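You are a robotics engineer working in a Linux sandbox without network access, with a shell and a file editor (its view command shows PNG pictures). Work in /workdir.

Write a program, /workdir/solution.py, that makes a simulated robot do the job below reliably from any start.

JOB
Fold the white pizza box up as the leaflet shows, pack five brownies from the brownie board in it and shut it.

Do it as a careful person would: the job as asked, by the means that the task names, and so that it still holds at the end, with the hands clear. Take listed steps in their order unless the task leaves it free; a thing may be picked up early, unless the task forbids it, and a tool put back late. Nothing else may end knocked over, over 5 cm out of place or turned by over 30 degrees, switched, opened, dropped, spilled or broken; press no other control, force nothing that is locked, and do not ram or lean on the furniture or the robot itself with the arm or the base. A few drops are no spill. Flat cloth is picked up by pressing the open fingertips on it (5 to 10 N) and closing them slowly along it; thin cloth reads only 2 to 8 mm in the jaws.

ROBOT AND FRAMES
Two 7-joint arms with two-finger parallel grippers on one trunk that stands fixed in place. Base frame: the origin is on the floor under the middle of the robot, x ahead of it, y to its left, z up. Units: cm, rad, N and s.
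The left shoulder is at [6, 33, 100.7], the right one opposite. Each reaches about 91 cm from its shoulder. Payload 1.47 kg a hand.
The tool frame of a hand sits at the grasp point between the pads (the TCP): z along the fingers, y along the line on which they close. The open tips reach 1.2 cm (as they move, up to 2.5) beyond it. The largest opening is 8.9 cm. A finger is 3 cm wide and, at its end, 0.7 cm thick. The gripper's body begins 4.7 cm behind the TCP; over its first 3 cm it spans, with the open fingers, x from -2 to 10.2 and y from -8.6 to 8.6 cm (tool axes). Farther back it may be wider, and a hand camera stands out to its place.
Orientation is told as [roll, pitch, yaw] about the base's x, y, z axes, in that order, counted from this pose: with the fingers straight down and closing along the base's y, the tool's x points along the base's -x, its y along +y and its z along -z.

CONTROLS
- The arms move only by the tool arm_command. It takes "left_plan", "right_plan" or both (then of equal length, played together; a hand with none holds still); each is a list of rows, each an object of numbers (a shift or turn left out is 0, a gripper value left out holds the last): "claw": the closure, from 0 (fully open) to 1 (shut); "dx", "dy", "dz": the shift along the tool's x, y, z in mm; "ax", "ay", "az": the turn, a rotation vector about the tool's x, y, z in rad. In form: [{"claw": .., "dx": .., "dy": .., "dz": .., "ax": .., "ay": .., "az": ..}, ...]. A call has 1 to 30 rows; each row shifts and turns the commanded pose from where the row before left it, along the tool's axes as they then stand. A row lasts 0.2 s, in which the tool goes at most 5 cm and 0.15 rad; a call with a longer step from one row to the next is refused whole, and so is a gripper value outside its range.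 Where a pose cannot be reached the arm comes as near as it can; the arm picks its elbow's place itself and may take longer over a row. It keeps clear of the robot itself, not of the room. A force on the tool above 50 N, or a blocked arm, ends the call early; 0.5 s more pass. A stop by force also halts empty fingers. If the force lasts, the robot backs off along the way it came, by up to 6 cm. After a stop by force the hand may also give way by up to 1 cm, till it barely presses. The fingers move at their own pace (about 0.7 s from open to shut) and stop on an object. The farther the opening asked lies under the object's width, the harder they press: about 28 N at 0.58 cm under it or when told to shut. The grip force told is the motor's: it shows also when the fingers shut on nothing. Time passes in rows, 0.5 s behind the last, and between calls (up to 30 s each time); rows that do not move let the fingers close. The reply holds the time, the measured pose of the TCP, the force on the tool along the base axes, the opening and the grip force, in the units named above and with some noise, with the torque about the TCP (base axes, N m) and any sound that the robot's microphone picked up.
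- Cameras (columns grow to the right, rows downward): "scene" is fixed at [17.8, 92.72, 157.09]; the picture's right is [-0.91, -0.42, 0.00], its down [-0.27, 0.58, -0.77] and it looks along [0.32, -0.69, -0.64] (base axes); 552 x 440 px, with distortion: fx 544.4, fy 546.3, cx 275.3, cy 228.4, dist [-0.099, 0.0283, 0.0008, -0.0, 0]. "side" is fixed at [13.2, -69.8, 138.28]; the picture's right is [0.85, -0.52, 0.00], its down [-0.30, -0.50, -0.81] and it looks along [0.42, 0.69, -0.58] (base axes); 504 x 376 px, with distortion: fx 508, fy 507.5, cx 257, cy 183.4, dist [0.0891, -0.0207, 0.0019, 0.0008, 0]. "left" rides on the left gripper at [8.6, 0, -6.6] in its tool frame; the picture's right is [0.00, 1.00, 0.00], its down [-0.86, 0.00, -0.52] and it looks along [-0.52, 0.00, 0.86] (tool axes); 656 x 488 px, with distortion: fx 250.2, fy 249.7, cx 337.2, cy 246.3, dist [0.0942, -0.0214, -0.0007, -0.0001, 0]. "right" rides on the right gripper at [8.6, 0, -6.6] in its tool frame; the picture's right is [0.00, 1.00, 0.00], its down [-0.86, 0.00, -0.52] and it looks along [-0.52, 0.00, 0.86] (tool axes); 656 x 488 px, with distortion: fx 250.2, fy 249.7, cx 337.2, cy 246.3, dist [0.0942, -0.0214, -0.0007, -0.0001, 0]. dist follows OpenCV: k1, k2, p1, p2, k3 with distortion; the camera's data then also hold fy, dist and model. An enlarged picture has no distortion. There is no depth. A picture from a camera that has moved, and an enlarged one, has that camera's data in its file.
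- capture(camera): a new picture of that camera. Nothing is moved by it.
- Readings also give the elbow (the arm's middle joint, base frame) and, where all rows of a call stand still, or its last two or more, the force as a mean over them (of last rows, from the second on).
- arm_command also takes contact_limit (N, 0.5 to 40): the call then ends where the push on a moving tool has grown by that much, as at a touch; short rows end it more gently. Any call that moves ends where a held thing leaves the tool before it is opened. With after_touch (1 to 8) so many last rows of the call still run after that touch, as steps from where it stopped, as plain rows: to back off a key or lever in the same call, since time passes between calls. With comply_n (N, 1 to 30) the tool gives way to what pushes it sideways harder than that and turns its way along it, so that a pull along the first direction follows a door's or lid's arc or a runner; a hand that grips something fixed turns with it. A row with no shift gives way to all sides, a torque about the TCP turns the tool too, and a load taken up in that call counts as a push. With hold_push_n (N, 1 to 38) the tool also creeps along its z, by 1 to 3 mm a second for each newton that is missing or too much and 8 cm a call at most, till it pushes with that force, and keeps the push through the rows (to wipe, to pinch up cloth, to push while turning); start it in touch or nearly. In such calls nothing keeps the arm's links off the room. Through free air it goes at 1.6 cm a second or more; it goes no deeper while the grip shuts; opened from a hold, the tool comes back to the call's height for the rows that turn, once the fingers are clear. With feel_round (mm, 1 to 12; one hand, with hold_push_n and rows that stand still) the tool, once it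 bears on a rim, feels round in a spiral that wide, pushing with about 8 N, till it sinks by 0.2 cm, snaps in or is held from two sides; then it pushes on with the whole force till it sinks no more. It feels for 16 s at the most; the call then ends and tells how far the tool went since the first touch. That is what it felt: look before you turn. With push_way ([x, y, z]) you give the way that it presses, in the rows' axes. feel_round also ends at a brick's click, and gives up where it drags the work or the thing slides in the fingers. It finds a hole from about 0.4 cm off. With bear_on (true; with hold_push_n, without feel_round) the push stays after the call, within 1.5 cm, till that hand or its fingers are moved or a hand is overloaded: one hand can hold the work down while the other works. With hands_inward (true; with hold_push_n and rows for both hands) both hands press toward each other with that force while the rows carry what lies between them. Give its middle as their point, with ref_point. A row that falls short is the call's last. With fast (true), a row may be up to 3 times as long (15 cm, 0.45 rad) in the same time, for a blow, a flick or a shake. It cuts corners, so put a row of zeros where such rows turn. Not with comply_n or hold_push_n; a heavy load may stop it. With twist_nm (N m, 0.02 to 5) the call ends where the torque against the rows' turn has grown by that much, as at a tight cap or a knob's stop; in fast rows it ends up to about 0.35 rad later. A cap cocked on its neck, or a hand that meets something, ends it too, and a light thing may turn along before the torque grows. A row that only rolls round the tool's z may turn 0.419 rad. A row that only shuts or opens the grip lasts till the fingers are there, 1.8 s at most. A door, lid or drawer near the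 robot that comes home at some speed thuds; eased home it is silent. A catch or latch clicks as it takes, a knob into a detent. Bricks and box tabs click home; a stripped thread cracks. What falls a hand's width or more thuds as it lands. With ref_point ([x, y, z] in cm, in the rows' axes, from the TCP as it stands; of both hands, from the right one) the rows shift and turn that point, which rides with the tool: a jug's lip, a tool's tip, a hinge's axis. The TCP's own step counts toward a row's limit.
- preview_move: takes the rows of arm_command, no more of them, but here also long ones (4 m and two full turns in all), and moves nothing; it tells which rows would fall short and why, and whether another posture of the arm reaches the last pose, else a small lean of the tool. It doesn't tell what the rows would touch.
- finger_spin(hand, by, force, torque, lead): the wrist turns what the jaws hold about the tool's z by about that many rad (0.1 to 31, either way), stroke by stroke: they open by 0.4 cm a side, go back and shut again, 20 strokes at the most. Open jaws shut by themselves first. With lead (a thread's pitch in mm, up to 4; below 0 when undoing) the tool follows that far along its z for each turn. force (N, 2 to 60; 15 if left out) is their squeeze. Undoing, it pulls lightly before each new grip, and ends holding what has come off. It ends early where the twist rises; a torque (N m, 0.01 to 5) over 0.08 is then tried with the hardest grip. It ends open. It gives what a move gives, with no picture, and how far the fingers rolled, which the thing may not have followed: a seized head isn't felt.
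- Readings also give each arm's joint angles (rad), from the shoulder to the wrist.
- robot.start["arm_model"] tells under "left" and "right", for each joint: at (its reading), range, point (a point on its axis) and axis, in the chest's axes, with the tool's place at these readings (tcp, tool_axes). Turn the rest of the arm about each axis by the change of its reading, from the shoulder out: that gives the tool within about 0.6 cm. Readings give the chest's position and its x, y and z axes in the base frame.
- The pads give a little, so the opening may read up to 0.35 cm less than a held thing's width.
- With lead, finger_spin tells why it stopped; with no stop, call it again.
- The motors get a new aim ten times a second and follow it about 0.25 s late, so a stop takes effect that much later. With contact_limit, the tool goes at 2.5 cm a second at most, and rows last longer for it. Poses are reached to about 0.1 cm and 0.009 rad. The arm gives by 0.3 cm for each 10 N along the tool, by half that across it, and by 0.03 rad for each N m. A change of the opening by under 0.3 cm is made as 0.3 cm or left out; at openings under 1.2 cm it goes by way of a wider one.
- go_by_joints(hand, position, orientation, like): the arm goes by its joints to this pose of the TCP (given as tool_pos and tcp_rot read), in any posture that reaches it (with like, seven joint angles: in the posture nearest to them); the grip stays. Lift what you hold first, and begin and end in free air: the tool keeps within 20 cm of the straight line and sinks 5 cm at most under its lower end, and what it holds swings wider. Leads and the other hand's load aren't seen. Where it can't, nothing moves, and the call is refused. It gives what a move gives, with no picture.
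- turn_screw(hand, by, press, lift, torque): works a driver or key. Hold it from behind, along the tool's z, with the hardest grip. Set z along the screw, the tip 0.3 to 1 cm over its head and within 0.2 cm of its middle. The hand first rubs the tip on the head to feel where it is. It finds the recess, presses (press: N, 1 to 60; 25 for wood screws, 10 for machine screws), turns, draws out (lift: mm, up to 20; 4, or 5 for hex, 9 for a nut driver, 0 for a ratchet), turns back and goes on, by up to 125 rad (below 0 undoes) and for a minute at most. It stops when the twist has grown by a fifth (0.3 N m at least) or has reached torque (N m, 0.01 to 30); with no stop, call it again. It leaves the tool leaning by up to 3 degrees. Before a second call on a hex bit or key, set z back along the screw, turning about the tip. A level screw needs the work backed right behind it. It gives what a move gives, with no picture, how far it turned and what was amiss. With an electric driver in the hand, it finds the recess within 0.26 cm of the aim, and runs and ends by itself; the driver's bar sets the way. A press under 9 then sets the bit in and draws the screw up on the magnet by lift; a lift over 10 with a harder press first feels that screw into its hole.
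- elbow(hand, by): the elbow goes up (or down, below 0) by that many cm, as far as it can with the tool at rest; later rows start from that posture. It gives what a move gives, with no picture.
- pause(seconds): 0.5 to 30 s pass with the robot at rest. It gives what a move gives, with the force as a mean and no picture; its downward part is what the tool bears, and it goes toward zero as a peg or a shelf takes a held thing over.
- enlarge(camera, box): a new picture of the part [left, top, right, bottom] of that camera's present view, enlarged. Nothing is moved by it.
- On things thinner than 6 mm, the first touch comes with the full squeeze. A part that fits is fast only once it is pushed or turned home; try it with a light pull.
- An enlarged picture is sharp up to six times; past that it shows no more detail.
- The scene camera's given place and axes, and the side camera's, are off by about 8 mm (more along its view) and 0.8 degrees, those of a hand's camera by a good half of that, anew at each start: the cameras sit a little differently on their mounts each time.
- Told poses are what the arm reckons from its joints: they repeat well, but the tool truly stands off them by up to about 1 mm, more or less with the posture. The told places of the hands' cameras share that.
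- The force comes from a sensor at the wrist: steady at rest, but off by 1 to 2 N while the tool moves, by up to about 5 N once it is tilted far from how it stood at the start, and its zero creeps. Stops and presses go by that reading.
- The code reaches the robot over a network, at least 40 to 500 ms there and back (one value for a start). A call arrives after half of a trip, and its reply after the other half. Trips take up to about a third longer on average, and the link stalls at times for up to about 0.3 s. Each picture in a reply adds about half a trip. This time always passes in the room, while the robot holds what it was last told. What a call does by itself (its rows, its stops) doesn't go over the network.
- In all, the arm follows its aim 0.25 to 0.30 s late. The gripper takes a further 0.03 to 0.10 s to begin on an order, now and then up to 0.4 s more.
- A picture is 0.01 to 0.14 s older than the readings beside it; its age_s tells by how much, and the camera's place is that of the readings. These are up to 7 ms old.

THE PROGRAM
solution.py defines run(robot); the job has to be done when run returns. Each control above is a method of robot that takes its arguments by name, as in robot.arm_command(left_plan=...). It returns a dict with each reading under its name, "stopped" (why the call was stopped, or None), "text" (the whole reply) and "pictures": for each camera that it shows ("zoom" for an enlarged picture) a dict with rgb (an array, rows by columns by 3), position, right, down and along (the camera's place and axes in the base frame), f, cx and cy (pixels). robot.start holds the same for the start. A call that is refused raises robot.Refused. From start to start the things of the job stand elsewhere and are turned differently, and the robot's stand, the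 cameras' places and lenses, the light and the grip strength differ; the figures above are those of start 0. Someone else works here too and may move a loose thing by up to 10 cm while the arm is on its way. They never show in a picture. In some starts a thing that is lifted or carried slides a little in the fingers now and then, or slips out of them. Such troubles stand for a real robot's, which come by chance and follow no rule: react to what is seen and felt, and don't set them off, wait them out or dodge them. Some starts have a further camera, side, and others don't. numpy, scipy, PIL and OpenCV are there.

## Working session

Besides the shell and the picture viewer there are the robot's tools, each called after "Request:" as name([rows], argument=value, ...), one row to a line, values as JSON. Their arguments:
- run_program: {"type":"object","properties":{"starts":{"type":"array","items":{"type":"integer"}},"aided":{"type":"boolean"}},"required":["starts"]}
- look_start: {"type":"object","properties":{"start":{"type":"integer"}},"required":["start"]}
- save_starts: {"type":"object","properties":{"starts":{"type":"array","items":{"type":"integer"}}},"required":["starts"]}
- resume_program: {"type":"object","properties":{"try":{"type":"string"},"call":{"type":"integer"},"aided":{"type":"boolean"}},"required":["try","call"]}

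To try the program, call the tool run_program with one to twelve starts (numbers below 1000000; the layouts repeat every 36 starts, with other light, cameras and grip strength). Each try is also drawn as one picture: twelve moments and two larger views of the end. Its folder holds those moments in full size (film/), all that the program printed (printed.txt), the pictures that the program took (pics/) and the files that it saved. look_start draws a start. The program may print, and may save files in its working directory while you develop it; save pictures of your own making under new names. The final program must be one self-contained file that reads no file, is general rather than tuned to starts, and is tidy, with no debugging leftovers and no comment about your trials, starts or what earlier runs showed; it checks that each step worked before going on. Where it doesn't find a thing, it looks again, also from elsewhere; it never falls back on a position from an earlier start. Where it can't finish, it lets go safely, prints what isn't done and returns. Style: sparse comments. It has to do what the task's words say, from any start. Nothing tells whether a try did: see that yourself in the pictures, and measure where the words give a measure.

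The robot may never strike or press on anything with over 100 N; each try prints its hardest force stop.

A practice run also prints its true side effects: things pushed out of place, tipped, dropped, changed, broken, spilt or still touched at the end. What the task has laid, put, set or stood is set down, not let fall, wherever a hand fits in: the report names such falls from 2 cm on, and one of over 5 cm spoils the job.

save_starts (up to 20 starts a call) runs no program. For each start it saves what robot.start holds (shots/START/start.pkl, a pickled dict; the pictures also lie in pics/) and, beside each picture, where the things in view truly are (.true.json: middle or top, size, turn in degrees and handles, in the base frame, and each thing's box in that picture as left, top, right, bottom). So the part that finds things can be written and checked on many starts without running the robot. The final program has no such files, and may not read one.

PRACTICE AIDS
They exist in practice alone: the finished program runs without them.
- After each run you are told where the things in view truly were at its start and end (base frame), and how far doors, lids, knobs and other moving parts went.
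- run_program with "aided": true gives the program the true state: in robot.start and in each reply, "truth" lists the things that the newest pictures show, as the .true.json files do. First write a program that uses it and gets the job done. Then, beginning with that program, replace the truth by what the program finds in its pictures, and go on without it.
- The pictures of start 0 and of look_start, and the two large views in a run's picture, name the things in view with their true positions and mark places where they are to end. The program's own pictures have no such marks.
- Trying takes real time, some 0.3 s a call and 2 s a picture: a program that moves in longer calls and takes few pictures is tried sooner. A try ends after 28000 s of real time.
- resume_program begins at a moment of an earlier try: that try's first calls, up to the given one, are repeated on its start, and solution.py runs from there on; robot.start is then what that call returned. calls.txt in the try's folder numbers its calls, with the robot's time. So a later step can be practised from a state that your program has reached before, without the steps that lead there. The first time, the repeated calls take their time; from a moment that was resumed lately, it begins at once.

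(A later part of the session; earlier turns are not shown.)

```bash
cd /workdir && grep -E " Er|PRINT|stopped|straigh|BROWN|LOOK|== " runs/069_start26/log.txt | sed 's/F([^)]*)//g' | cut -c1-130 | head -60
```

```text
== 14 pack five brownies call 215 robot 445s real 0s
[216] 446 r(1.15 -2.01 20.06)  w0.00 bw=18 fbe=85 ffe=90 fs=90 fW=93 flap=48 fw=90 iw=97 nbe=96 nW=93 wt=82  El[13,25,129,1.3,0.2,
  LOOK True 136/170 0.1s at [49.91  1.14 74.01] -0.5 true ([49.9, 1.1, 74.1], -1.0) bw=16 fbe=85 ffe=90 fs=90 fW=93 flap=50 fw=88 
  BROWNIES 0 of 1 0.3s 
[218] 450 r(12.50 -28.96 20.05)  w0.00 ns=89  Er[15,-27,128,1.1,0.3,-1.0]
[219] 453 straighten right[ 0.1  0.1 -0.   1.9 -0.   0.8  0.1] l(3.09 16.96 16.97)  w0.00 r(12.47 -28.99 20.04)  w0.00
  BROWNIES 4 of 5 0.2s 0.2 -0.0 0.0 0.0 | 0.1 -0.1 0.0 -0.5 | 0.2 -0.1 0.0 -1.3 | 0.2 -0.2 0.0 -5.4
  BROWNIES 4 of 2 0.5s 0.2 -0.0 0.0 0.0 | -7.5 -5.3 0.0 2.5 | 1.6 -7.3 0.0 5.7 | 8.6 1.4 0.0 -7.4
  BROWNIES 4 of 2 1.2s 0.2 -0.0 0.0 0.0 | -7.5 -5.3 0.0 2.5 | 1.6 -7.3 0.0 5.7 | 8.6 1.4 0.0 -7.4
  BROWNIES 6 of 5 1.9s 0.0 -0.0 0.0 1.0 | 0.2 -0.0 0.0 0.0 | 0.2 -0.1 0.0 1.2 | 0.1 -0.1 0.0 2.4 | 0.0 0.0 0.0 0.6 | -2.8 6.1 0.0 
[227] 466 r(30.54 -39.61 7.31)  w6.02   Er[33,-36,113,-0.1,1.0,0.1]
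  BROWNIES 1 of 5 0.4s 0.3 -0.4 0.0 -4.9
  BROWNIES 2 of 5 0.4s 0.2 -0.0 0.0 -0.4 | 0.2 -0.1 0.0 -0.8
[236] 481 r(4.84 3.72 7.12)  w3.68 g2.0   Er[20,-20,124,0.7,0.5,-0.0]
  LOOK True 132/164 0.2s at [49.91  1.19 74.01] -0.5 true ([49.9, 1.1, 74.1], -1.0) bw=16 fbe=85 ffe=90 fs=90 fW=93 flap=50 fw=88 
  BROWNIES 1 of 1 0.2s 0.2 -0.0 0.0 -3.0
[243] 491 r(12.38 -29.04 20.06)  w0.00   Er[15,-32,129,0.2,0.1,-0.1]
  BROWNIES 5 of 5 0.3s 0.1 -0.1 0.0 -0.2 | 0.2 -0.1 0.0 -0.2 | 0.2 -0.1 0.0 1.0 | 0.7 -1.0 0.7 -1.6 | 0.1 -0.1 0.0 -4.3
[245] 494 r(23.07 -44.94 6.99)  w6.02   Er[31,-36,116,-0.1,0.9,-0.1]
  BROWNIES 3 of 5 0.2s 0.1 -0.1 0.0 -1.2 | 0.2 -0.1 0.0 -5.9 | 0.3 -0.5 0.0 0.3
[252] 507 r(2.90 -3.18 6.80)  w3.68 g2.0   Er[20,-23,125,0.6,0.5,-0.1]
  LOOK True 134/164 0.2s at [49.9   1.16 74.01] -0.5 true ([49.9, 1.1, 74.1], -1.0) bw=16 fbe=85 ffe=90 fs=90 fW=93 flap=50 fw=88 
  BROWNIES 2 of 2 0.3s 0.2 0.0 0.0 2.0 | 0.4 -0.1 0.0 -0.8
[259] 517 r(12.36 -29.03 20.06)  w0.00   Er[15,-31,129,0.3,0.1,-0.2]
  BROWNIES 5 of 5 0.3s 0.2 -0.1 0.0 0.5 | 0.1 -0.1 0.0 -0.6 | 0.7 -0.9 0.7 -4.1 | 0.6 -0.8 0.7 0.6 | -0.0 0.0 0.0 -0.0
[261] 520 r(21.46 -37.63 7.04)  w6.02   Er[30,-32,118,0.1,0.8,-0.2]
  BROWNIES 2 of 4 0.2s 0.2 -0.0 0.0 -1.0 | 0.1 -0.0 0.0 -0.5
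[268] 534 r(-0.12 3.72 6.71)  w3.68 g1.3   Er[19,-20,124,0.8,0.5,-0.1]
  LOOK True 132/157 0.2s at [49.91  1.17 74.01] -0.5 true ([49.9, 1.1, 74.1], -1.0) bw=16 fbe=85 ffe=90 fs=90 fW=93 flap=50 fw=88 
  BROWNIES 3 of 3 0.4s 0.3 0.0 0.0 1.2 | 0.2 -0.1 0.0 -0.5 | 0.4 -0.1 0.0 1.8
[275] 544 r(12.39 -29.14 19.91)  w0.00   Er[15,-31,129,0.4,0.1,-0.3]
  BROWNIES 5 of 5 0.3s 0.2 -0.0 0.0 0.0 | 0.2 -0.0 0.0 -1.7 | 0.7 -0.8 0.7 1.8 | 0.7 -1.0 0.7 2.2 | 0.8 -1.0 0.7 1.7
[277] 547 r(14.81 -46.70 6.94)  w6.02   Er[26,-33,122,0.1,0.6,-0.4]
  BROWNIES 2 of 3 0.2s 0.2 -0.1 0.0 -0.5 | 0.2 -0.1 0.0 0.7
[284] 559 r(-3.12 -3.09 6.81)  w3.68 g1.5   Er[16,-23,127,0.8,0.3,-0.2]
  LOOK True 132/157 0.1s at [49.92  1.15 74.01] -0.5 true ([49.9, 1.1, 74.1], -1.0) bw=16 fbe=85 ffe=90 fs=90 fW=93 flap=50 fw=88 
  BROWNIES 4 of 4 0.4s 0.2 -0.1 0.0 0.7 | 0.2 0.0 0.0 0.6 | 0.2 -0.1 0.0 -0.2 | 0.4 -0.1 0.0 0.6
[291] 570 r(12.31 -29.01 19.94)  w0.00   Er[15,-31,129,0.4,0.1,-0.4]
  BROWNIES 5 of 5 0.3s 0.2 -0.0 0.0 -0.8 | 0.8 -0.9 0.7 -0.8 | 0.6 -0.8 0.7 1.1 | 0.7 -1.0 0.7 0.4 | 0.8 -1.0 0.7 -0.7
[293] 573 r(13.25 -39.31 7.03)  w6.02   Er[24,-30,124,0.3,0.5,-0.4]
  BROWNIES 1 of 2 0.1s 0.2 -0.0 0.0 -0.4
[300] 585 r(-5.05 3.69 6.75)  w3.68 g1.9   Er[16,-20,126,1.0,0.4,-0.2]
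  LOOK True 133/157 0.1s at [49.92  1.18 74.01] -0.5 true ([49.9, 1.1, 74.1], -1.0) bw=16 fbe=85 ffe=90 fs=90 fW=93 flap=50 fw=88 
  BROWNIES 5 of 5 0.6s 0.3 -0.0 0.0 0.8 | 0.3 0.0 0.0 0.7 | 0.4 -0.0 0.0 0.2 | 0.0 -0.0 0.0 -3.0 | 0.4 -0.0 0.0 -1.4
== end call 306 robot 592s real 147s
```

```bash
cd /workdir && ls && wc -l src/*.py && cat M
```

```text
B
L
M
S
T
__pycache__
cam.py
e.py
e_close.py
e_keep.py
fitk.py
lib.py
load.py
mock.py
ops.py
p.py
pics
runs
shots
show.py
solution.py
src
start0
sub.py
t1.py
t_cake.py
t_find.py
t_res.py
t_tab.py
top.py
tr.py
v
  203 src/arms.py
   64 src/cake.py
  116 src/dbg.py
  256 src/eyes.py
  166 src/geo.py
  654 src/job.py
   56 src/table.py
 1515 total
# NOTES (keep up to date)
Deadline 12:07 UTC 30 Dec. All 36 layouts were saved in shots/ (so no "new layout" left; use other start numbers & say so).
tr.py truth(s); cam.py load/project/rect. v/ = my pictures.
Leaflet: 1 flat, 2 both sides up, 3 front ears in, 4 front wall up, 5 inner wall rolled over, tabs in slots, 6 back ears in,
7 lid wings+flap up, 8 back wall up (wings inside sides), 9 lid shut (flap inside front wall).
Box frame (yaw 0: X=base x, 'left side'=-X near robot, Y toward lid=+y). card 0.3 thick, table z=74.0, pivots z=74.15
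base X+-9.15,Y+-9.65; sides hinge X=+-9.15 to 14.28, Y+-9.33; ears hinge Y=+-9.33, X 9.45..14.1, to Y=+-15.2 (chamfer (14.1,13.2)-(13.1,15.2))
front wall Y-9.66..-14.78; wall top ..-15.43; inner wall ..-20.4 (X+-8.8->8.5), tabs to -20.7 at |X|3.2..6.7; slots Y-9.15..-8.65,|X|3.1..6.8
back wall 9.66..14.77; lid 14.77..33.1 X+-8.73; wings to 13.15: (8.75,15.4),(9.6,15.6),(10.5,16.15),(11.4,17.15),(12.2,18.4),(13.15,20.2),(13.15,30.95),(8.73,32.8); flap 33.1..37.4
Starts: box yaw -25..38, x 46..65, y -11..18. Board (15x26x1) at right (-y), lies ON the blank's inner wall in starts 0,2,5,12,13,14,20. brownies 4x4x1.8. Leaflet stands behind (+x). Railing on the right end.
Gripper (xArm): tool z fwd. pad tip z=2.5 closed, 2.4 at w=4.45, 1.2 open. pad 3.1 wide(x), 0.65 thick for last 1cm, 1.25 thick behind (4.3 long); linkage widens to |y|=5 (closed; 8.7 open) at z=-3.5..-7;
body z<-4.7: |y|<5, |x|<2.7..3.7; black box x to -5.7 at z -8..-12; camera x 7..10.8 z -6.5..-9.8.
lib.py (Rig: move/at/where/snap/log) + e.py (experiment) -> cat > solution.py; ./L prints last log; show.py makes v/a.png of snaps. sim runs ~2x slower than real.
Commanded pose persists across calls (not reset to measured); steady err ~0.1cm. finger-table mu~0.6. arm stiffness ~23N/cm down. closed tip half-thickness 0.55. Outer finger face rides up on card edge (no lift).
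Joint 7 limit: yaw (rz(yaw)@R0) must be in ~[30,330] right, ~[-40,300] left (unwrapped, positive!); yaw180: camera to +x; yaw 90: camera to -y; yaw 270: camera to +y.
#!/usr/bin/env python3
# ./M [final] [cheat=0/1/2] [last=N] [from=RUN:STEP]   builds solution.py
import sys,pickle,glob,os,time,zlib,base64
os.chdir('/workdir'); o=dict(a.split('=') for a in sys.argv[1:] if '=' in a)
src=''.join(open(f'src/{x}.py').read() for x in ('geo','eyes','table','cake','arms','job'))
if 'final' not in sys.argv:
    res=None
    if 'from' in o:
        r,i=o['from'].split(':'); d=glob.glob(f'runs/{r}*')[0]; f=open(d+'/state.pkl','rb')
        while True:
            st=pickle.load(f)
            if st['index']==int(i): break
        res=base64.b64encode(zlib.compress(pickle.dumps(st))); print('resume',os.path.basename(d),'call',st['n'])
    src+=f"\nRESUME={res!r}\nCHEAT={o.get('cheat',0)}\nLAST={o.get('last',99)}\n"+open('src/dbg.py').read()
    if os.path.exists('src/patch.py'): src+=open('src/patch.py').read()
compile(src,'s','exec'); open('solution.py','w').write(src); print(time.ctime())
```

```bash
cd /workdir && cat src/geo.py src/arms.py
```

```text
"""Fold the pizza box, pack five brownies in it and shut it."""
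import re
from typing import NamedTuple

import cv2
import numpy as np
from scipy import ndimage
from scipy.optimize import least_squares
from scipy.spatial.transform import Rotation

HANDS = ('left', 'right')
EX, EY, UP = np.eye(3)
FINGERS_DOWN = np.diag([-1.0, 1.0, -1.0])
FULL_OPEN = 8.9
TIP = np.array([0, 0, 2.5])
PAD = 1.45
CARD = 0.3
BROWNIE = np.array([4.0, 4.0, 1.8])
BOARD = 1.0
SLOTS = ((5, 3.8), (3, -3), (0, 3.8), (-3, -3), (-5, 3.8))
USUAL_TABLE = 74.0


class Trouble(Exception):
    """A step went wrong and may be tried again."""


class GiveUp(Exception):
    """The job can't be finished."""


def vec(*values):
    return np.array(values, float)


def sin(degrees):
    return np.sin(np.radians(degrees))


def cos(degrees):
    return np.cos(np.radians(degrees))


def unit(v):
    return v / np.linalg.norm(v, axis=-1, keepdims=True)


def spin(rotation_vector):
    return Rotation.from_rotvec(rotation_vector).as_matrix()


def turn(axis, degrees):
    return spin(unit(axis) * np.radians(degrees))


def tool(yaw, toward=EY, lean=0.0):
    """Tool axes: fingers down, turned by yaw, the wrist then leant over toward a side."""
    return turn(np.cross(UP, toward), lean) @ turn(UP, yaw) @ FINGERS_DOWN


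def tip_reach(width):
    return TIP[2] + 1.13 * (np.sqrt(30.25 - (width / 2 - 1) ** 2) - 5.41)


def narrow_side(axes, way, width=0.0):
    """The point on the narrow side of the fingertips that faces a way."""
    return vec(PAD * np.sign(axes[:, 0] @ way), 0, tip_reach(width))


class Aim(NamedTuple):
    """Where a point of the tool is to be, and with what force it is to push there."""
    place: np.ndarray
    axes: np.ndarray
    width: float
    push: np.ndarray
    point: np.ndarray


class Frame:
    """A level frame on the table."""

    def __init__(self, origin, yaw=0.0):
        self.origin, self.yaw, self.axes = np.array(origin, float), yaw, turn(UP, yaw)

    def world(self, points):
        return self.origin + np.asarray(points, float) @ self.axes.T

    def local(self, points):
        return (np.asarray(points, float) - self.origin) @ self.axes

    def aim(self, place, axes, width=None, push=(0, 0, 0), point=TIP):
        return Aim(self.world(place), self.axes @ axes, width, self.axes @ push, np.asarray(point, float))


# The blank, from the middle of its base: X across it, Y toward the lid.
SIDE_X, WALL_Y, EAR_Y, WALL_HIGH = 9.15, 9.66, 9.33, 5.12
LID_X, LID_Y, FLAP_Y, FRONT_END = 8.73, 14.77, 33.1, -20.4
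WING_HIGH, FLAP_HIGH = 4.42, 4.3


def blank_panels():
    """name: (parent, point on the crease, way out from the crease, outline)"""
    def both(half):
        return half + [(-x, y) for x, y in half[::-1]]

    panels = {
        'base': (None, None, None, both([(SIDE_X, -WALL_Y), (SIDE_X, WALL_Y)])),
        'front wall': ('base', (0, -WALL_Y), -EY, both([(9.25, -14.78), (9.25, -WALL_Y)])),
        'wall top': ('front wall', (0, -14.78), -EY, both([(8.9, -15.43), (8.9, -14.78)])),
        'inner wall': ('wall top', (0, -15.43), -EY, both([(8.6, FRONT_END), (8.9, -15.43)])),
        'back wall': ('base', (0, WALL_Y), EY, both([(9.25, WALL_Y), (9.25, LID_Y)])),
        'lid': ('back wall', (0, LID_Y), EY, both([(8.8, LID_Y), (8.8, FLAP_Y)])),
        'flap': ('lid', (0, FLAP_Y), EY, both([(8.3, FLAP_Y), (7.1, FLAP_Y + FLAP_HIGH)])),
    }
    ear = [(9.45, EAR_Y), (14.1, EAR_Y), (14.1, 13.25), (13.1, 15.27), (9.45, 15.27)]
    side = [(SIDE_X, -EAR_Y), (14.28, -EAR_Y), (14.28, EAR_Y), (SIDE_X, EAR_Y)]
    wing = [(LID_X, 15.4), (9.6, 15.6), (10.5, 16.15), (11.4, 17.15), (12.15, 18.4), (13.05, 20.1),
            (13.05, 30.8), (LID_X, 32.47)]
    tab = [(3.2, -20.7), (6.7, -20.7), (6.7, FRONT_END), (3.2, FRONT_END)]
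    for s, word in ((-1, 'near'), (1, 'far')):
        panels[f'{word} side'] = ('base', (s * SIDE_X, 0), s * EX, np.multiply(side, (s, 1)))
        panels[f'{word} front ear'] = (f'{word} side', (0, -EAR_Y), -EY, np.multiply(ear, (s, -1)))
        panels[f'{word} back ear'] = (f'{word} side', (0, EAR_Y), EY, np.multiply(ear, (s, 1)))
        panels[f'{word} wing'] = ('lid', (s * LID_X, 0), s * EX, np.multiply(wing, (s, 1)))
        panels[f'{word} tab'] = ('inner wall', None, None, np.multiply(tab, (s, 1)))
    return panels


class Panel:
    def __init__(self, parent, crease, out, outline):
        self.parent, self.out = parent, out
        self.crease = None if crease is None else vec(*crease, CARD / 2)
        self.corners = np.array([(x, y, CARD / 2) for x, y in outline])
        ends = np.roll(self.corners, -1, 0)
        normals = np.cross(unit(ends - self.corners), UP)
        normals *= np.sign(((self.corners - self.corners.mean(0)) * normals).sum(1))[:, None]
        self.normals, self.bounds = normals, (normals * self.corners).sum(1)
        rim = [(a + (b - a) * (k + 0.5) / n, normal)
               for a, b, normal in zip(self.corners, ends, normals)
               for n in [int(np.linalg.norm(b - a) / 0.9)] for k in range(n)]
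        self.rim, self.rim_out = map(np.array, zip(*rim))

    def covers(self, points):
        return (points @ self.normals.T <= self.bounds + 1e-6).all(-1)


PANELS = {name: Panel(*spec) for name, spec in blank_panels().items()}
CREASES = [name for name, panel in PANELS.items() if panel.crease is not None]
SIDE_NAME = {-1: 'near', 1: 'far'}


def lineage(name):
    return [] if name is None else [name] + lineage(PANELS[name].parent)


def folded(frame, angles):
    """Rotation and shift that take each panel from the flat blank into the base frame."""
    placed = {None: (frame.axes, frame.origin)}
    for name, panel in PANELS.items():
        axes, shift = placed[panel.parent]
        if panel.crease is not None:
            fold = turn(np.cross(panel.out, UP), angles[name])
            axes, shift = axes @ fold, shift + axes @ (panel.crease - fold @ panel.crease)
        placed[name] = axes, shift
    del placed[None]
    return placed


def to_state(place, axes):
    """A pose as six numbers: the place, the tilt about x and y, and the yaw."""
    side = np.cross(-UP, axes[:, 2])
    tilt = side / max(np.linalg.norm(side), 1e-9) * np.arccos(np.clip(-axes[2, 2], -1, 1))
    level = spin(-tilt) @ axes @ FINGERS_DOWN
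    return vec(*place, *tilt[:2], (np.arctan2(level[1, 0], level[0, 0]) + np.pi / 4) % (2 * np.pi) - np.pi / 4)


def state_axes(state):
    return spin(vec(*state[3:5], 0)) @ spin(state[5] * UP) @ FINGERS_DOWN


def row_between(start, end):
    axes = state_axes(start)
    shift = 10 * (end[:3] - start[:3]) @ axes
    twist = Rotation.from_matrix(axes.T @ state_axes(end)).as_rotvec()
    return dict(zip(('dx', 'dy', 'dz', 'ax', 'ay', 'az'), map(float, np.r_[shift.round(4), twist.round(6)])))


class Arms:
    """Takes the hands through aims, allowing for how the arms give under a push."""
    JOINT_GIVE = vec(0.68, 0.56, 1.64, 1.5, 2.1, 1.5, 2.8) * 1e-3
    MOST_GIVE = 2.9

    def __init__(self, robot):
        self.robot, self.reading, self.model = robot, robot.start, robot.start['arm_model']
        self.shoulder = {h: np.add(self.model[h]['point'][0], robot.start['chest position']) for h in HANDS}
        self.bias = {h: np.zeros(3) for h in HANDS}
        self.zero = {h: np.zeros(3) for h in HANDS}
        self.state = {h: self.measured(h) for h in HANDS}
        self.clicked = False
        self.bearing_ways = {}

    def pose(self, hand):
        axes = Rotation.from_euler('xyz', self.reading[hand + '_tcp_rot']).as_matrix() @ FINGERS_DOWN
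        return np.array(self.reading[hand + '_tool_pos'], float), axes

    def where(self, hand, point=TIP):
        place, axes = self.pose(hand)
        return place + axes @ point

    def force(self, hand):
        return self.reading[hand + '_force'] - self.zero[hand]

    def width(self, hand):
        return self.reading[hand + '_width']

    def grip(self, hand):
        return self.reading[hand + '_grip_force']

    def bearing(self, hand, place):
        return np.arctan2(*(place - self.shoulder[hand])[1::-1])

    def measured(self, hand):
        """The present state, its yaw counted within the last joint's one turn."""
        state = to_state(*self.pose(hand))
        roll = self.reading[hand + '_joint angles'][6] * (1 if hand == 'left' else -1)
        state[5] += 2 * np.pi * np.round((self.bearing(hand, state[:3]) + np.pi + roll - state[5]) / (2 * np.pi))
        return state

    def straighten(self, hand):
        """Close to its shoulder an arm's posture wanders till the elbow swings out; set it upright again."""
        angles, sign = self.reading[hand + '_joint angles'], 1 if hand == 'right' else -1
        state = self.measured(hand)
        bearing = self.bearing(hand, state[:3])
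        if abs(angles[0] - sign * bearing) > 0.6:
            like = [sign * bearing, 0.2, 0, angles[3], 0, angles[5], sign * (bearing + np.pi - state[5])]
            try:
                self.reading = self.robot.go_by_joints(hand=hand, position=self.reading[hand + '_tool_pos'], like=list(map(float, like)),
                                                       orientation=self.reading[hand + '_tcp_rot'])
            except self.robot.Refused:
                return
            self.state[hand] = self.measured(hand)

    def stretch(self, hand, aim):
        """The part of its full length that the arm needs for an aim."""
        points = np.array(self.model[hand]['point'])
        full = np.linalg.norm(points[3] - points[0]) + np.linalg.norm(points[4] - points[3])
        wrist = (self.model[hand]['tcp'] - points[4]) @ np.array(self.model[hand]['tool_axes']).T
        way = (aim.place - self.shoulder[hand]) @ aim.axes - aim.point
        return np.hypot(np.linalg.norm(way[:2]) - np.linalg.norm(wrist[:2]), way[2] - abs(wrist[2])) / full

    def nearer(self, hand, aim):
        """The aim, drawn back toward the shoulder till it is within easy reach."""
        while self.stretch(hand, aim) > 0.95:
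            aim = aim._replace(place=aim.place + unit((self.shoulder[hand] - aim.place) * (1, 1, 0)))
        return aim

    def jacobian(self, hand):
        model, axes, shift, joints = self.model[hand], np.eye(3), np.zeros(3), []
        for axis, point, then, now in zip(model['axis'], model['point'], model['at'],
                                          self.reading[hand + '_joint angles']):
            axis, point = axes @ unit(np.array(axis)), axes @ point + shift
            joints.append((axis, point))
            rotation = spin(axis * (now - then))
            axes, shift = rotation @ axes, rotation @ (shift - point) + point
        tcp = axes @ model['tcp'] + shift
        return np.array([np.r_[np.cross(axis, tcp - point) / 100, axis] for axis, point in joints]).T

    def give(self, hand, aim):
        """Shift and turn by which the arm yields to an aim's push."""
        along = aim.axes[:, 2] * (aim.axes[:, 2] @ aim.push)
        moment, jacobian = np.cross(aim.axes @ aim.point / 100, aim.push), self.jacobian(hand)
        give = jacobian @ (self.JOINT_GIVE * (np.r_[aim.push, moment] @ jacobian))
        return np.r_[100 * give[:3] + 0.034 * along + 0.0125 * (aim.push - along), give[3:] + 0.019 * moment]

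    def goal(self, hand, aim):
        give = self.give(hand, aim)
        give /= max(1, np.linalg.norm(give[:3]) / self.MOST_GIVE)
        state = to_state(aim.place - aim.axes @ aim.point + give[:3] + self.bias[hand], spin(give[3:]) @ aim.axes)
        state[5] = np.clip(state[5], *(self.bearing(hand, state[:3]) + np.radians([9, 351])))
        return state

    def bear_on(self, hand, aim):
        """Press with an aim's full push, also while the other hand works."""
        self.move(step=0.7, **{hand: [aim._replace(push=0 * aim.push), aim._replace(push=0.6 * aim.push)]})
        give = self.give(hand, aim)[:3]
        way = self.bearing_ways[hand] = unit(give)
        push = aim.push * min(1, self.MOST_GIVE / np.linalg.norm(give))
        self.reading = self.robot.arm_command(
            **{hand + '_plan': [{'dz': 0.0}] * 8}, bear_on=True, hold_push_n=float((push - self.zero[hand]) @ way),
            push_way=list(map(float, way @ state_axes(self.state[hand]))))
        if self.reading['stopped']:
            raise Trouble(self.reading['stopped'].split(';')[0])

    def ease_off(self):
        """End what bear_on began."""
        while self.bearing_ways:
            hand, way = self.bearing_ways.popitem()
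            row = row_between(self.state[hand], self.state[hand] - np.r_[1.8 * way, 0, 0, 0])
            self.reading = self.robot.arm_command(**{hand + '_plan': [row] * 3 + [{'dz': 0.0}]})
            self.state[hand] = self.measured(hand) + np.r_[self.bias[hand], 0, 0, 0]

    def move(self, step=4.5, rest=0, touch=None, trim=False, **plans):
        """Play each hand's aims, leg by leg together. True if it ended at a touch.

        With trim, the hands that end without a push take their place error and force zero there."""
        plans = {h: plan if isinstance(plan, list) else [plan] for h, plan in plans.items()}
        legs = [{h: plan[min(k, len(plan) - 1)] for h, plan in plans.items()}
                for k in range(max(map(len, plans.values())))]
        legs = [{h: (self.goal(h, aim), aim.width) for h, aim in leg.items()} for leg in legs]
        others = {h: (self.state[h], None) for h in HANDS if h not in plans}
        for _ in range(3):
            why, done = self.play(legs, step, rest + trim, touch)
            if why in (None, 'touch'):
                break
            if why != 'interrupted':
                raise Trouble(why)
            legs = [{**others, **leg} for leg in legs[done:]]
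        else:
            raise Trouble('a place could not be reached')
        for hand, plan in plans.items():
            if trim and not why and not plan[-1].push.any():
                self.bias[hand] = np.clip(self.state[hand][:3] - self.pose(hand)[0], -0.5, 0.5)
                self.zero[hand] = np.array(self.reading[hand + '_force'])
        return why == 'touch'

    def play(self, legs, step, rest, touch):
        """Returns why the rows ended early, if they did, and how many legs were done."""
        path, rows, owner = {h: [self.state[h]] for h in legs[0]}, {h: [] for h in legs[0]}, []
        for index, leg in enumerate(legs):
            gaps = [goal - path[h][-1] for h, (goal, _) in leg.items()]
            count = int(np.ceil(max(max(np.linalg.norm(g[:3]) / step, np.linalg.norm(g[3:]) / 0.136, 0.1) for g in gaps)))
            extra = rest if index == len(legs) - 1 else 0
            owner += [index] * (count + extra)
            for hand, (goal, width) in leg.items():
                states = list(np.linspace(path[hand][-1], goal, count + 1)) + [goal] * extra
                added = [row_between(a, b) for a, b in zip(states, states[1:])]
                if width is not None:
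                    added[0]['claw'] = float(np.clip(1 - width / FULL_OPEN, 0, 1))
                path[hand] += states[1:]
                rows[hand] += added
        limit = {'contact_limit': touch} if touch else {}
        for first in range(0, len(owner), 30):
            last = min(first + 30, len(owner))
            self.reading = self.robot.arm_command(**{h + '_plan': r[first:last] for h, r in rows.items()}, **limit)
            stopped, text = self.reading['stopped'], self.reading['text']
            self.clicked |= bool(re.search(r'heard:.*click', text))
            if stopped and "row's line" in stopped:
                for hand, states in path.items():
                    fine = np.concatenate([np.linspace(a, b, 100) for a, b in zip(states[first:last], states[first + 1:])])
                    self.state[hand] = fine[np.linalg.norm(fine[:, :3] - self.measured(hand)[:3] - self.bias[hand], axis=1).argmin()]
                return 'touch', 0
            if stopped:
                self.state = {h: self.measured(h) for h in HANDS}
                row = re.search(r'row (\d+)', stopped)
                done = owner[min(first + (int(row[1]) if row else 1), last) - 1]
                return 'interrupted' if 'left the tool' in stopped else stopped.split(';')[0], done
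            short = re.findall(r'(left|right) hand out of reach', text)
            for hand in path:
                self.state[hand] = self.measured(hand) if hand in short else path[hand][last]
            if short:
                return 'interrupted', owner[last - 1]
        return None, len(legs)

    def here(self, hand, shift=(0, 0, 0), width=None):
        """An aim near the present pose, without a push."""
        return Aim(self.where(hand) + shift, self.pose(hand)[1], width, np.zeros(3), TIP)

    def wait(self, seconds):
        self.reading = self.robot.pause(seconds=seconds)
```

```bash
cd /workdir && sed -n 1,330p src/job.py
```

```text
def arc(out, angle):
    """The ways along and off a panel that is folded up from lying toward out."""
    return out * cos(angle) + UP * sin(angle), UP * cos(angle) - out * sin(angle)


def on_lid(wall, lid, along, off=0.0):
    """A point of the lid in the box's frame, for given folds of the back wall and the lid."""
    way, normal = arc(EY, wall + lid)
    return vec(0, WALL_Y, CARD / 2) + WALL_HIGH * arc(EY, wall)[0] + along * way + off * normal


def between(start, end, count, reach=1.0):
    return [Frame(start.origin + (end.origin - start.origin) * t, start.yaw + (end.yaw - start.yaw) * t)
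            for t in np.linspace(0, reach, count + 1)[1:]]


class Job:
    FLAT_ROOM = np.vstack([block(np.arange(-14, 21), np.arange(-15, 16), [0]),
                           block(np.arange(-9, 10), np.arange(-24, -15), [0]),
                           block(np.arange(-12, 13, 2), np.arange(16, 37, 2), [0])])
    LID_ROOM = np.vstack([block(np.arange(-14, 20), np.arange(-12, 32), [0]),
                          block(np.arange(-8, 9), np.arange(32, 43), [0])])

    def __init__(self, robot):
        self.robot, self.arms = robot, Arms(robot)
        self.mounts = {hand: np.zeros(6) for hand in HANDS}
        self.whites = {hand: np.ones(3) for hand in HANDS}
        self.box, self.table, self.views = None, None, []

    def at(self, *args, **options):
        return self.box.frame.aim(*args, **options)

    # Looking

    def view(self, hand, reading=None):
        reading = reading or self.robot.capture(camera=hand)
        hands = {h: (*self.arms.pose(h), self.arms.width(h)) for h in HANDS}
        view = View(reading['pictures'][hand], hand, hands, self.mounts[hand])
        view.balance(self.whites[hand])
        return view

    def look(self, yaws, creases=()):
        """Stand the hands off and find the box again; creases: (name, lowest, highest) of uncertain folds."""
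        for aside in (0, 4, -4):
            self.arms.move(**{hand: self.arms.nearer(hand, self.at(vec(aside, y, 17) + 3 * tool(yaw)[:, 0], tool(yaw), 0))
                              for hand, y, yaw in zip(HANDS, (17, -15), yaws)})
            for hand in HANDS:
                self.arms.straighten(hand)
            self.views = [self.view(hand) for hand in HANDS]
            if self.box.follow(self.views, creases):
                return
        raise GiveUp('the box was lost from sight')

    def survey(self):
        """Find the blank, the table's edge and height, and how the hand cameras sit."""
        views = [self.view(hand, self.robot.start) for hand in HANDS]
        if self.arms.where('right')[1] < -30:
            self.arms.move(right=self.arms.here('right', (0, -26 - self.arms.where('right')[1], 0))._replace(axes=tool(30)),
                           left=self.arms.here('left', 8 * EY)._replace(axes=tool(30)))
        for aside in (0, 8, -6, 0):
            above = Frame((48, 8 + aside, USUAL_TABLE))
            for yaw, height in ((90, 23), (180, 19)):
                self.arms.move(left=above.aim((0, 16, height), tool(yaw), 0), right=above.aim((0, -16, height), tool(yaw), 0))
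                views += [self.view(hand) for hand in HANDS]
            self.box = Box(Frame((56, 3, USUAL_TABLE)))
            self.box.search(views[-4:], 22, 60)
            if self.calibrate(views, True):
                height = self.feel_height()
                before = Frame((*self.box.frame.origin[:2], height), self.box.frame.yaw)
                self.look((180, 180))
                if np.linalg.norm(self.box.frame.origin[:2] - before.origin[:2]) < 2:
                    self.box.frame = before
                    self.calibrate(views, False)
                    self.table = TableTop(views, self.box)
                    return
            views = []
        raise GiveUp('the flat box was not found')

    def calibrate(self, views, height):
        for mount in self.mounts.values():
            mount[:] = 0
        self.box.fit(views, height=height, mounts=list(self.mounts.values()))
        for hand in HANDS:
            whites = [white for view in views if view.name == hand and (white := self.box.white(view)) is not None]
            if whites:
                self.whites[hand] = np.median(whites, 0)
        for view in views:
            view.balance(self.whites[view.name])
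        return all(seen > 0.5 * total - 8 for seen, total in (self.box.agreement([view]) for view in views))

    def feel_height(self):
        axes = tool(180)
        self.arms.move(right=[self.at((0, -4, 9), axes, 0), self.at((0, -4, 2), axes)], trim=True)
        if not self.arms.move(right=self.at((0, -4, -1.5), axes), step=0.3, touch=3):
            raise GiveUp('the table was not felt')
        self.arms.move(right=self.arms.here('right')._replace(push=-7 * UP), rest=2)
        height = self.arms.where('right')[2] + 0.01 * self.arms.force('right')[2] - CARD
        self.rise('right')
        return height

    # Small moves

    def rise(self, *hands, height=10):
        self.arms.ease_off()
        ups = {hand: max(height - self.box.frame.local(self.arms.where(hand))[2], 0.5) for hand in hands}
        self.arms.move(**{hand: [self.arms.here(hand, 0.5 * UP), self.arms.here(hand, up * UP)] for hand, up in ups.items()})

    def let_go(self):
        """Open what pinches and draw both hands straight up."""
        self.arms.ease_off()
        widths = {hand: self.arms.width(hand) for hand in HANDS}
        self.arms.move(rest=2, **{hand: self.arms.here(hand, width=width + 1.5 if 0.15 < width < 7 else width)
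                                  for hand, width in widths.items()})
        self.rise(*HANDS, height=14)

    def achieve(self, what, done, act, yaws, creases=(), tries=4):
        """Act and look till it is done."""
        for _ in range(tries):
            if done():
                return
            try:
                act()
            except Trouble as trouble:
                print(f'{what}: {trouble}')
                self.let_go()
            self.look(yaws, creases)
        if not done():
            raise GiveUp(f'could not {what}')

    def hold_down(self, hand, spot, axes, push):
        """Press shut fingertips on the card."""
        place = vec(*spot, CARD + 0.6 * (abs(axes[2, 0]) * PAD + abs(axes[2, 1]) * 0.55))
        self.arms.move(trim=True, **{hand: [self.at(place + 9 * UP, axes, 0), self.at(place + UP, axes)]})
        self.arms.bear_on(hand, self.at(place, axes, push=push))

    def pinch_front(self):
        """The right hand takes the finished front wall."""
        place, axes = vec(0, -9.34, 2.5), tool(180)
        self.arms.move(right=[self.at(place + 7 * UP, axes, 3.5), self.at(place, axes)], trim=True)
        self.arms.move(right=self.at(place, axes, 0), rest=3)
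        if not 0.5 < self.arms.width('right') < 1.6:
            raise Trouble('the front wall is not in the fingers')

    def unpinch(self, hand):
        self.arms.move(rest=2, **{hand: self.arms.here(hand, width=3.5)})
        self.rise(hand)

    def side_grip(self, side, angle, width=None, up=0):
        axes = turn(side * EY, 90 - angle) @ tool(90, EY, 35)
        return self.at(vec(side * SIDE_X, 5.5, CARD / 2 + up) + 2.8 * arc(side * EX, angle)[0], axes, width)

    def pinch_side(self, side, angle):
        rest = self.box.angles[f'{SIDE_NAME[side]} side']
        self.arms.move(left=[self.side_grip(side, rest, 4, up=8), self.side_grip(side, rest)], trim=True)
        self.arms.move(left=self.side_grip(side, angle, 0), rest=3)
        if not 0.12 < self.arms.width('left') < 0.8:
            raise Trouble('the side is not in the fingers')

    # Placing the blank

    def crowding(self, places, needed, liked_y, farthest):
        """How badly places suit the box. The table's edge must not lie right under an edge to be lifted."""
        inset = self.table.inset(places)
        overlap = np.maximum(1.5 - self.table.room(places[:, None] + Frame((0, 0, 0), self.table.yaw).world(needed)), 0)
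        astray = np.maximum(7.5 - inset, 0) + np.maximum(np.minimum(inset - 10.5, 17 - inset), 0)
        reach = np.linalg.norm((places - self.arms.shoulder['right'])[:, :2], axis=1)
        strain = np.maximum(places[:, 0] - 55.8, 0) + np.maximum(reach - farthest, 0)
        return (0.1 * overlap.sum(1) + 4 * astray + 2 * strain + 0.2 * np.maximum(10 - inset, 0)
                + 0.03 * (places[:, 0] - 50) ** 2 + 0.01 * (places[:, 1] - liked_y) ** 2)

    def settle(self, needed, liked_y, farthest, shift):
        places = block(np.arange(36, 62, 0.5), np.arange(-6, 20), [self.box.frame.origin[2]])
        costs = self.crowding(places, needed, liked_y, farthest)
        goal = Frame(places[costs.argmin()], self.table.yaw)

        def placed():
            frame = self.box.frame
            cost = self.crowding(frame.origin[None], needed, liked_y, farthest)[0]
            return abs(frame.yaw - goal.yaw) < 4 and cost < costs.min() + 2

        self.achieve('move the box to a free place', placed, lambda: shift(goal), (180, 180))

    def hold_board(self):
        """Rest the open right fingertips on the board, in the gaps between the brownies."""
        brownies = self.loose(len(SLOTS))
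        if len(brownies) < len(SLOTS):
            raise Trouble('the brownies are not all in sight')
        middle, tip = np.mean([b.origin for b in brownies], 0), (0, 0, tip_reach(FULL_OPEN))
        outline = cv2.convexHull(np.float32([b.origin[:2] for b in brownies]))
        pads = block((-PAD, 0, PAD), (-4.8, 4.8), [0])

        def room(frame):
            points = frame.world(pads)
            inside = min(cv2.pointPolygonTest(outline, tuple(p[:2]), True) for p in points)
            return min(inside + 2, *(np.abs(b.local(points)[:, :2]).max(1).min() - 2 for b in brownies))

        frame = max((Frame(middle + shift, yaw) for shift in block(*[np.arange(-3, 3.1, 0.5)] * 2, [0])
                     for yaw in range(-90, 90, 10)), key=room)
        lean = self.least_lean(frame)
        axes = tool(180, -EX, lean)
        if room(frame) < 0.4:
            raise Trouble('there is no room for the fingers on the board')
        self.arms.move(right=[frame.aim(z * UP, axes, FULL_OPEN, point=tip) for z in (9, 1.5)], trim=True)
        self.arms.move(right=frame.aim(-UP, axes, point=tip), step=0.3, touch=3)

    def slide_blank(self, goal):
        """Drag the blank with a fingertip of each hand; if the board lies on it, one hand keeps that in place."""
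        axes, start = tool(180), self.box.frame
        ahead = start.world(block(np.arange(-12, 12, 0.5), (-22.2, -21.7), [0]))
        if covered(self.views, ahead[self.table.inset(ahead) > 1.5]) > 0.08:
            self.hold_board()
            spots, press = {'left': vec(0, 8, CARD)}, 25
        else:
            options = {'left': block([-2], np.arange(31, 15, -2), [CARD]), 'right': block([-2], np.arange(-9, -1), [CARD])}
            spots, press = {h: next((s for s in row if self.arms.stretch(h, self.at(s + 8 * UP, axes)) < 0.96), row[-1])
                            for h, row in options.items()}, 15
        self.arms.move(trim=True, **{h: [self.at(s + 8 * UP, axes, 0), self.at(s + 0.8 * UP, axes)] for h, s in spots.items()})
        count = int(max(np.linalg.norm(goal.world(s) - start.world(s)) for s in spots.values()) / 2) + 1
        frames = [start] + between(start, goal, count, 1.17)
        self.arms.move(step=2.5, **{h: [self.at(s, axes)] + [frame.aim(s, axes, push=-press * UP) for frame in frames]
                                    for h, s in spots.items()})
        self.box.frame = goal
        self.rise(*HANDS)

    def slide_box(self, goal):
        self.pinch_front()
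        self.arms.move(right=[frame.aim((0, -9.34, 2.55), tool(180)) for frame in between(self.box.frame, goal, 5)])
        self.box.frame = goal
        self.unpinch('right')

    # Folding

    def fold_up(self, hand, name, along, yaw, top, dwell, spot, holding):
        """Fold a panel up to top degrees with the narrow side of shut fingers; the other hand holds a spot down."""
        panel, out = PANELS[name], PANELS[name].out
        hinge = panel.crease + along * np.abs(np.cross(out, UP))
        length = ((panel.corners - hinge) @ out).max()

        def finger(place, push=(0, 0, 0), lean=0):
            axes = tool(yaw, out, lean)
            return self.at(place, axes, 0, push, narrow_side(axes, -out))

        def move(aims, **options):
            self.arms.move(**{hand: aims}, **options)

        def on_panel(angle, radius=length):
            way, normal = arc(out, angle)
            return hinge + radius * way - CARD / 2 * normal

        def pushing(angle):
            if angle >= 90:
                return finger(on_panel(angle, length - 1.1), 3.5 * arc(out, angle)[1])
            if overhanging and angle < 48:
                lean = np.interp(angle, (14, 48), (25, 0))
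                return finger(on_panel(angle) - 1.6 * arc(out, 90 - lean)[0], 4 * arc(out, angle)[1] - 2 * out, lean)
            place = on_panel(angle)
            place[2] = max(place[2] - 1.1, 0.25)
            return finger(place, -np.interp(angle, (12, 24, 48, 90), (7, 7, 5, 3.5)) * out)

        outside = on_panel(0, length + 0.9)
        overhanging = self.table.inset(self.box.frame.world(on_panel(0))) < -1.6
        flat = self.box.angles[name] < 8 and not overhanging
        self.hold_down(HANDS[hand == 'left'], spot, holding, 9 * out - 33 * UP if flat else 2 * out - 22 * UP)
        move([finger(outside + 7.5 * UP), finger(outside + 0.7 * UP)], trim=True)
        if overhanging:
            move([finger(outside - 1.5 * UP, lean=25), pushing(0)])
        if flat:
            # Only friction can start the edge off the table; once bent, it stays high enough to push.
            def finger_place():
                return self.box.frame.local(self.arms.where(hand, finger(outside).point))

            move(finger(outside - 0.35 * UP), step=0.5, rest=1)
            floor = finger_place()[2] - 0.05 if self.arms.force(hand)[2] > 2 else -0.35
            edge, firm, extra = on_panel(0), 19, 0
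            for _ in range(5):
                move(finger(edge + floor * UP, -(firm + extra) * out), step=0.8)
                felt = self.box.frame.axes.T @ self.arms.force(hand)
                edge = edge + (finger_place() - edge) @ out * out
                if length - (edge - hinge) @ out > 1.5:
                    raise Trouble(f'the edge of the {name} was not felt')
                missing = firm - felt @ out + 0.4 * max(felt[2], 0)
                if abs(missing) < 2 and felt[2] < 5:
                    break
                extra = np.clip(extra + 0.6 * missing, -4, 4)
                floor += 0.04 * max(felt[2] - 2, 0)
            hinge = hinge + edge - on_panel(0)
            move([finger(on_panel(a, length - 0.35) + floor * UP, 3.5 * arc(out, a)[1] - (firm + extra) * arc(out, a)[0])
                  for a in (19, 36)])
            if self.arms.force(hand) @ self.box.frame.axes @ out < 5:
                raise Trouble(f'the {name} slipped off the finger')
            if top < 55:
                move(finger(on_panel(top) + (floor - 0.2) * UP, -7 * out), step=0.6, rest=4)
                move([finger(outside + z * UP) for z in (3, 9)])
                return
            move([finger(on_panel(30) + 1.6 * out), finger(on_panel(0, length + 1) + 0.2 * UP)])
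        angles = [a for a in (14, 24, 36, 48, 60, 75, 90, 106, 122, 138, 152) if a < top - 5] + [top]
        move([pushing(a) for a in angles])
        self.arms.wait(dwell)
        self.box.angles[name] = 0.6 * (top - 8)
        back = [finger(on_panel(a, length - 1.1)) for a in (135, 110, 85, 65) if a < top]
        move(back + [finger(on_panel(0, length + 0.8) + z * UP) for z in (3.5, 8)])

    def fold_side(self, side):
        name = f'{SIDE_NAME[side]} side'

        def act():
            self.arms.move(left=self.at((side * 13, 8, 13), tool(0)), right=self.at((-5 * side, -7, 11), tool(180, -EY, 35)))
            self.fold_up('left', name, 1.5 if side > 0 else 0, 0, 145, 4, (-5 * side, -1), tool(180, -EY, 35))
            self.box.angles[name] = 79
            self.rise('right')

        self.achieve(f'fold the {name} up', lambda: self.box.angles[name] > 71, act, (20, 180), [(name, 0, 93)])

    def fold_ear(self, hand, side, end, yaw, upright, top):
        """Sweep shut fingers round an ear's crease."""
        axes, (way, inward) = tool(yaw), arc(side * EX, upright)
        hinge = vec(side * SIDE_X, end * EAR_Y, CARD / 2) + 3.6 * way

        def behind(angle, gap=0, up=0):
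            along, off = end * EY * cos(angle) + inward * sin(angle), inward * cos(angle) - end * EY * sin(angle)
            gap += CARD / 2 + PAD * abs(off @ axes[:, 0]) + 1.1 * abs(off @ axes[:, 1])
            return self.at((*(hinge + 3.6 * along - gap * off)[:2], 3 + up), axes, 0)

        self.arms.move(trim=True, **{hand: [behind(0, 1, 7), behind(0, 1)]})
        self.arms.move(step=2, **{hand: [behind(a) for a in np.linspace(0, top, 11)]})
        self.arms.wait(4)
        self.arms.move(**{hand: [behind(top - 25), behind(top - 50), behind(80), behind(80, up=7)]})
```

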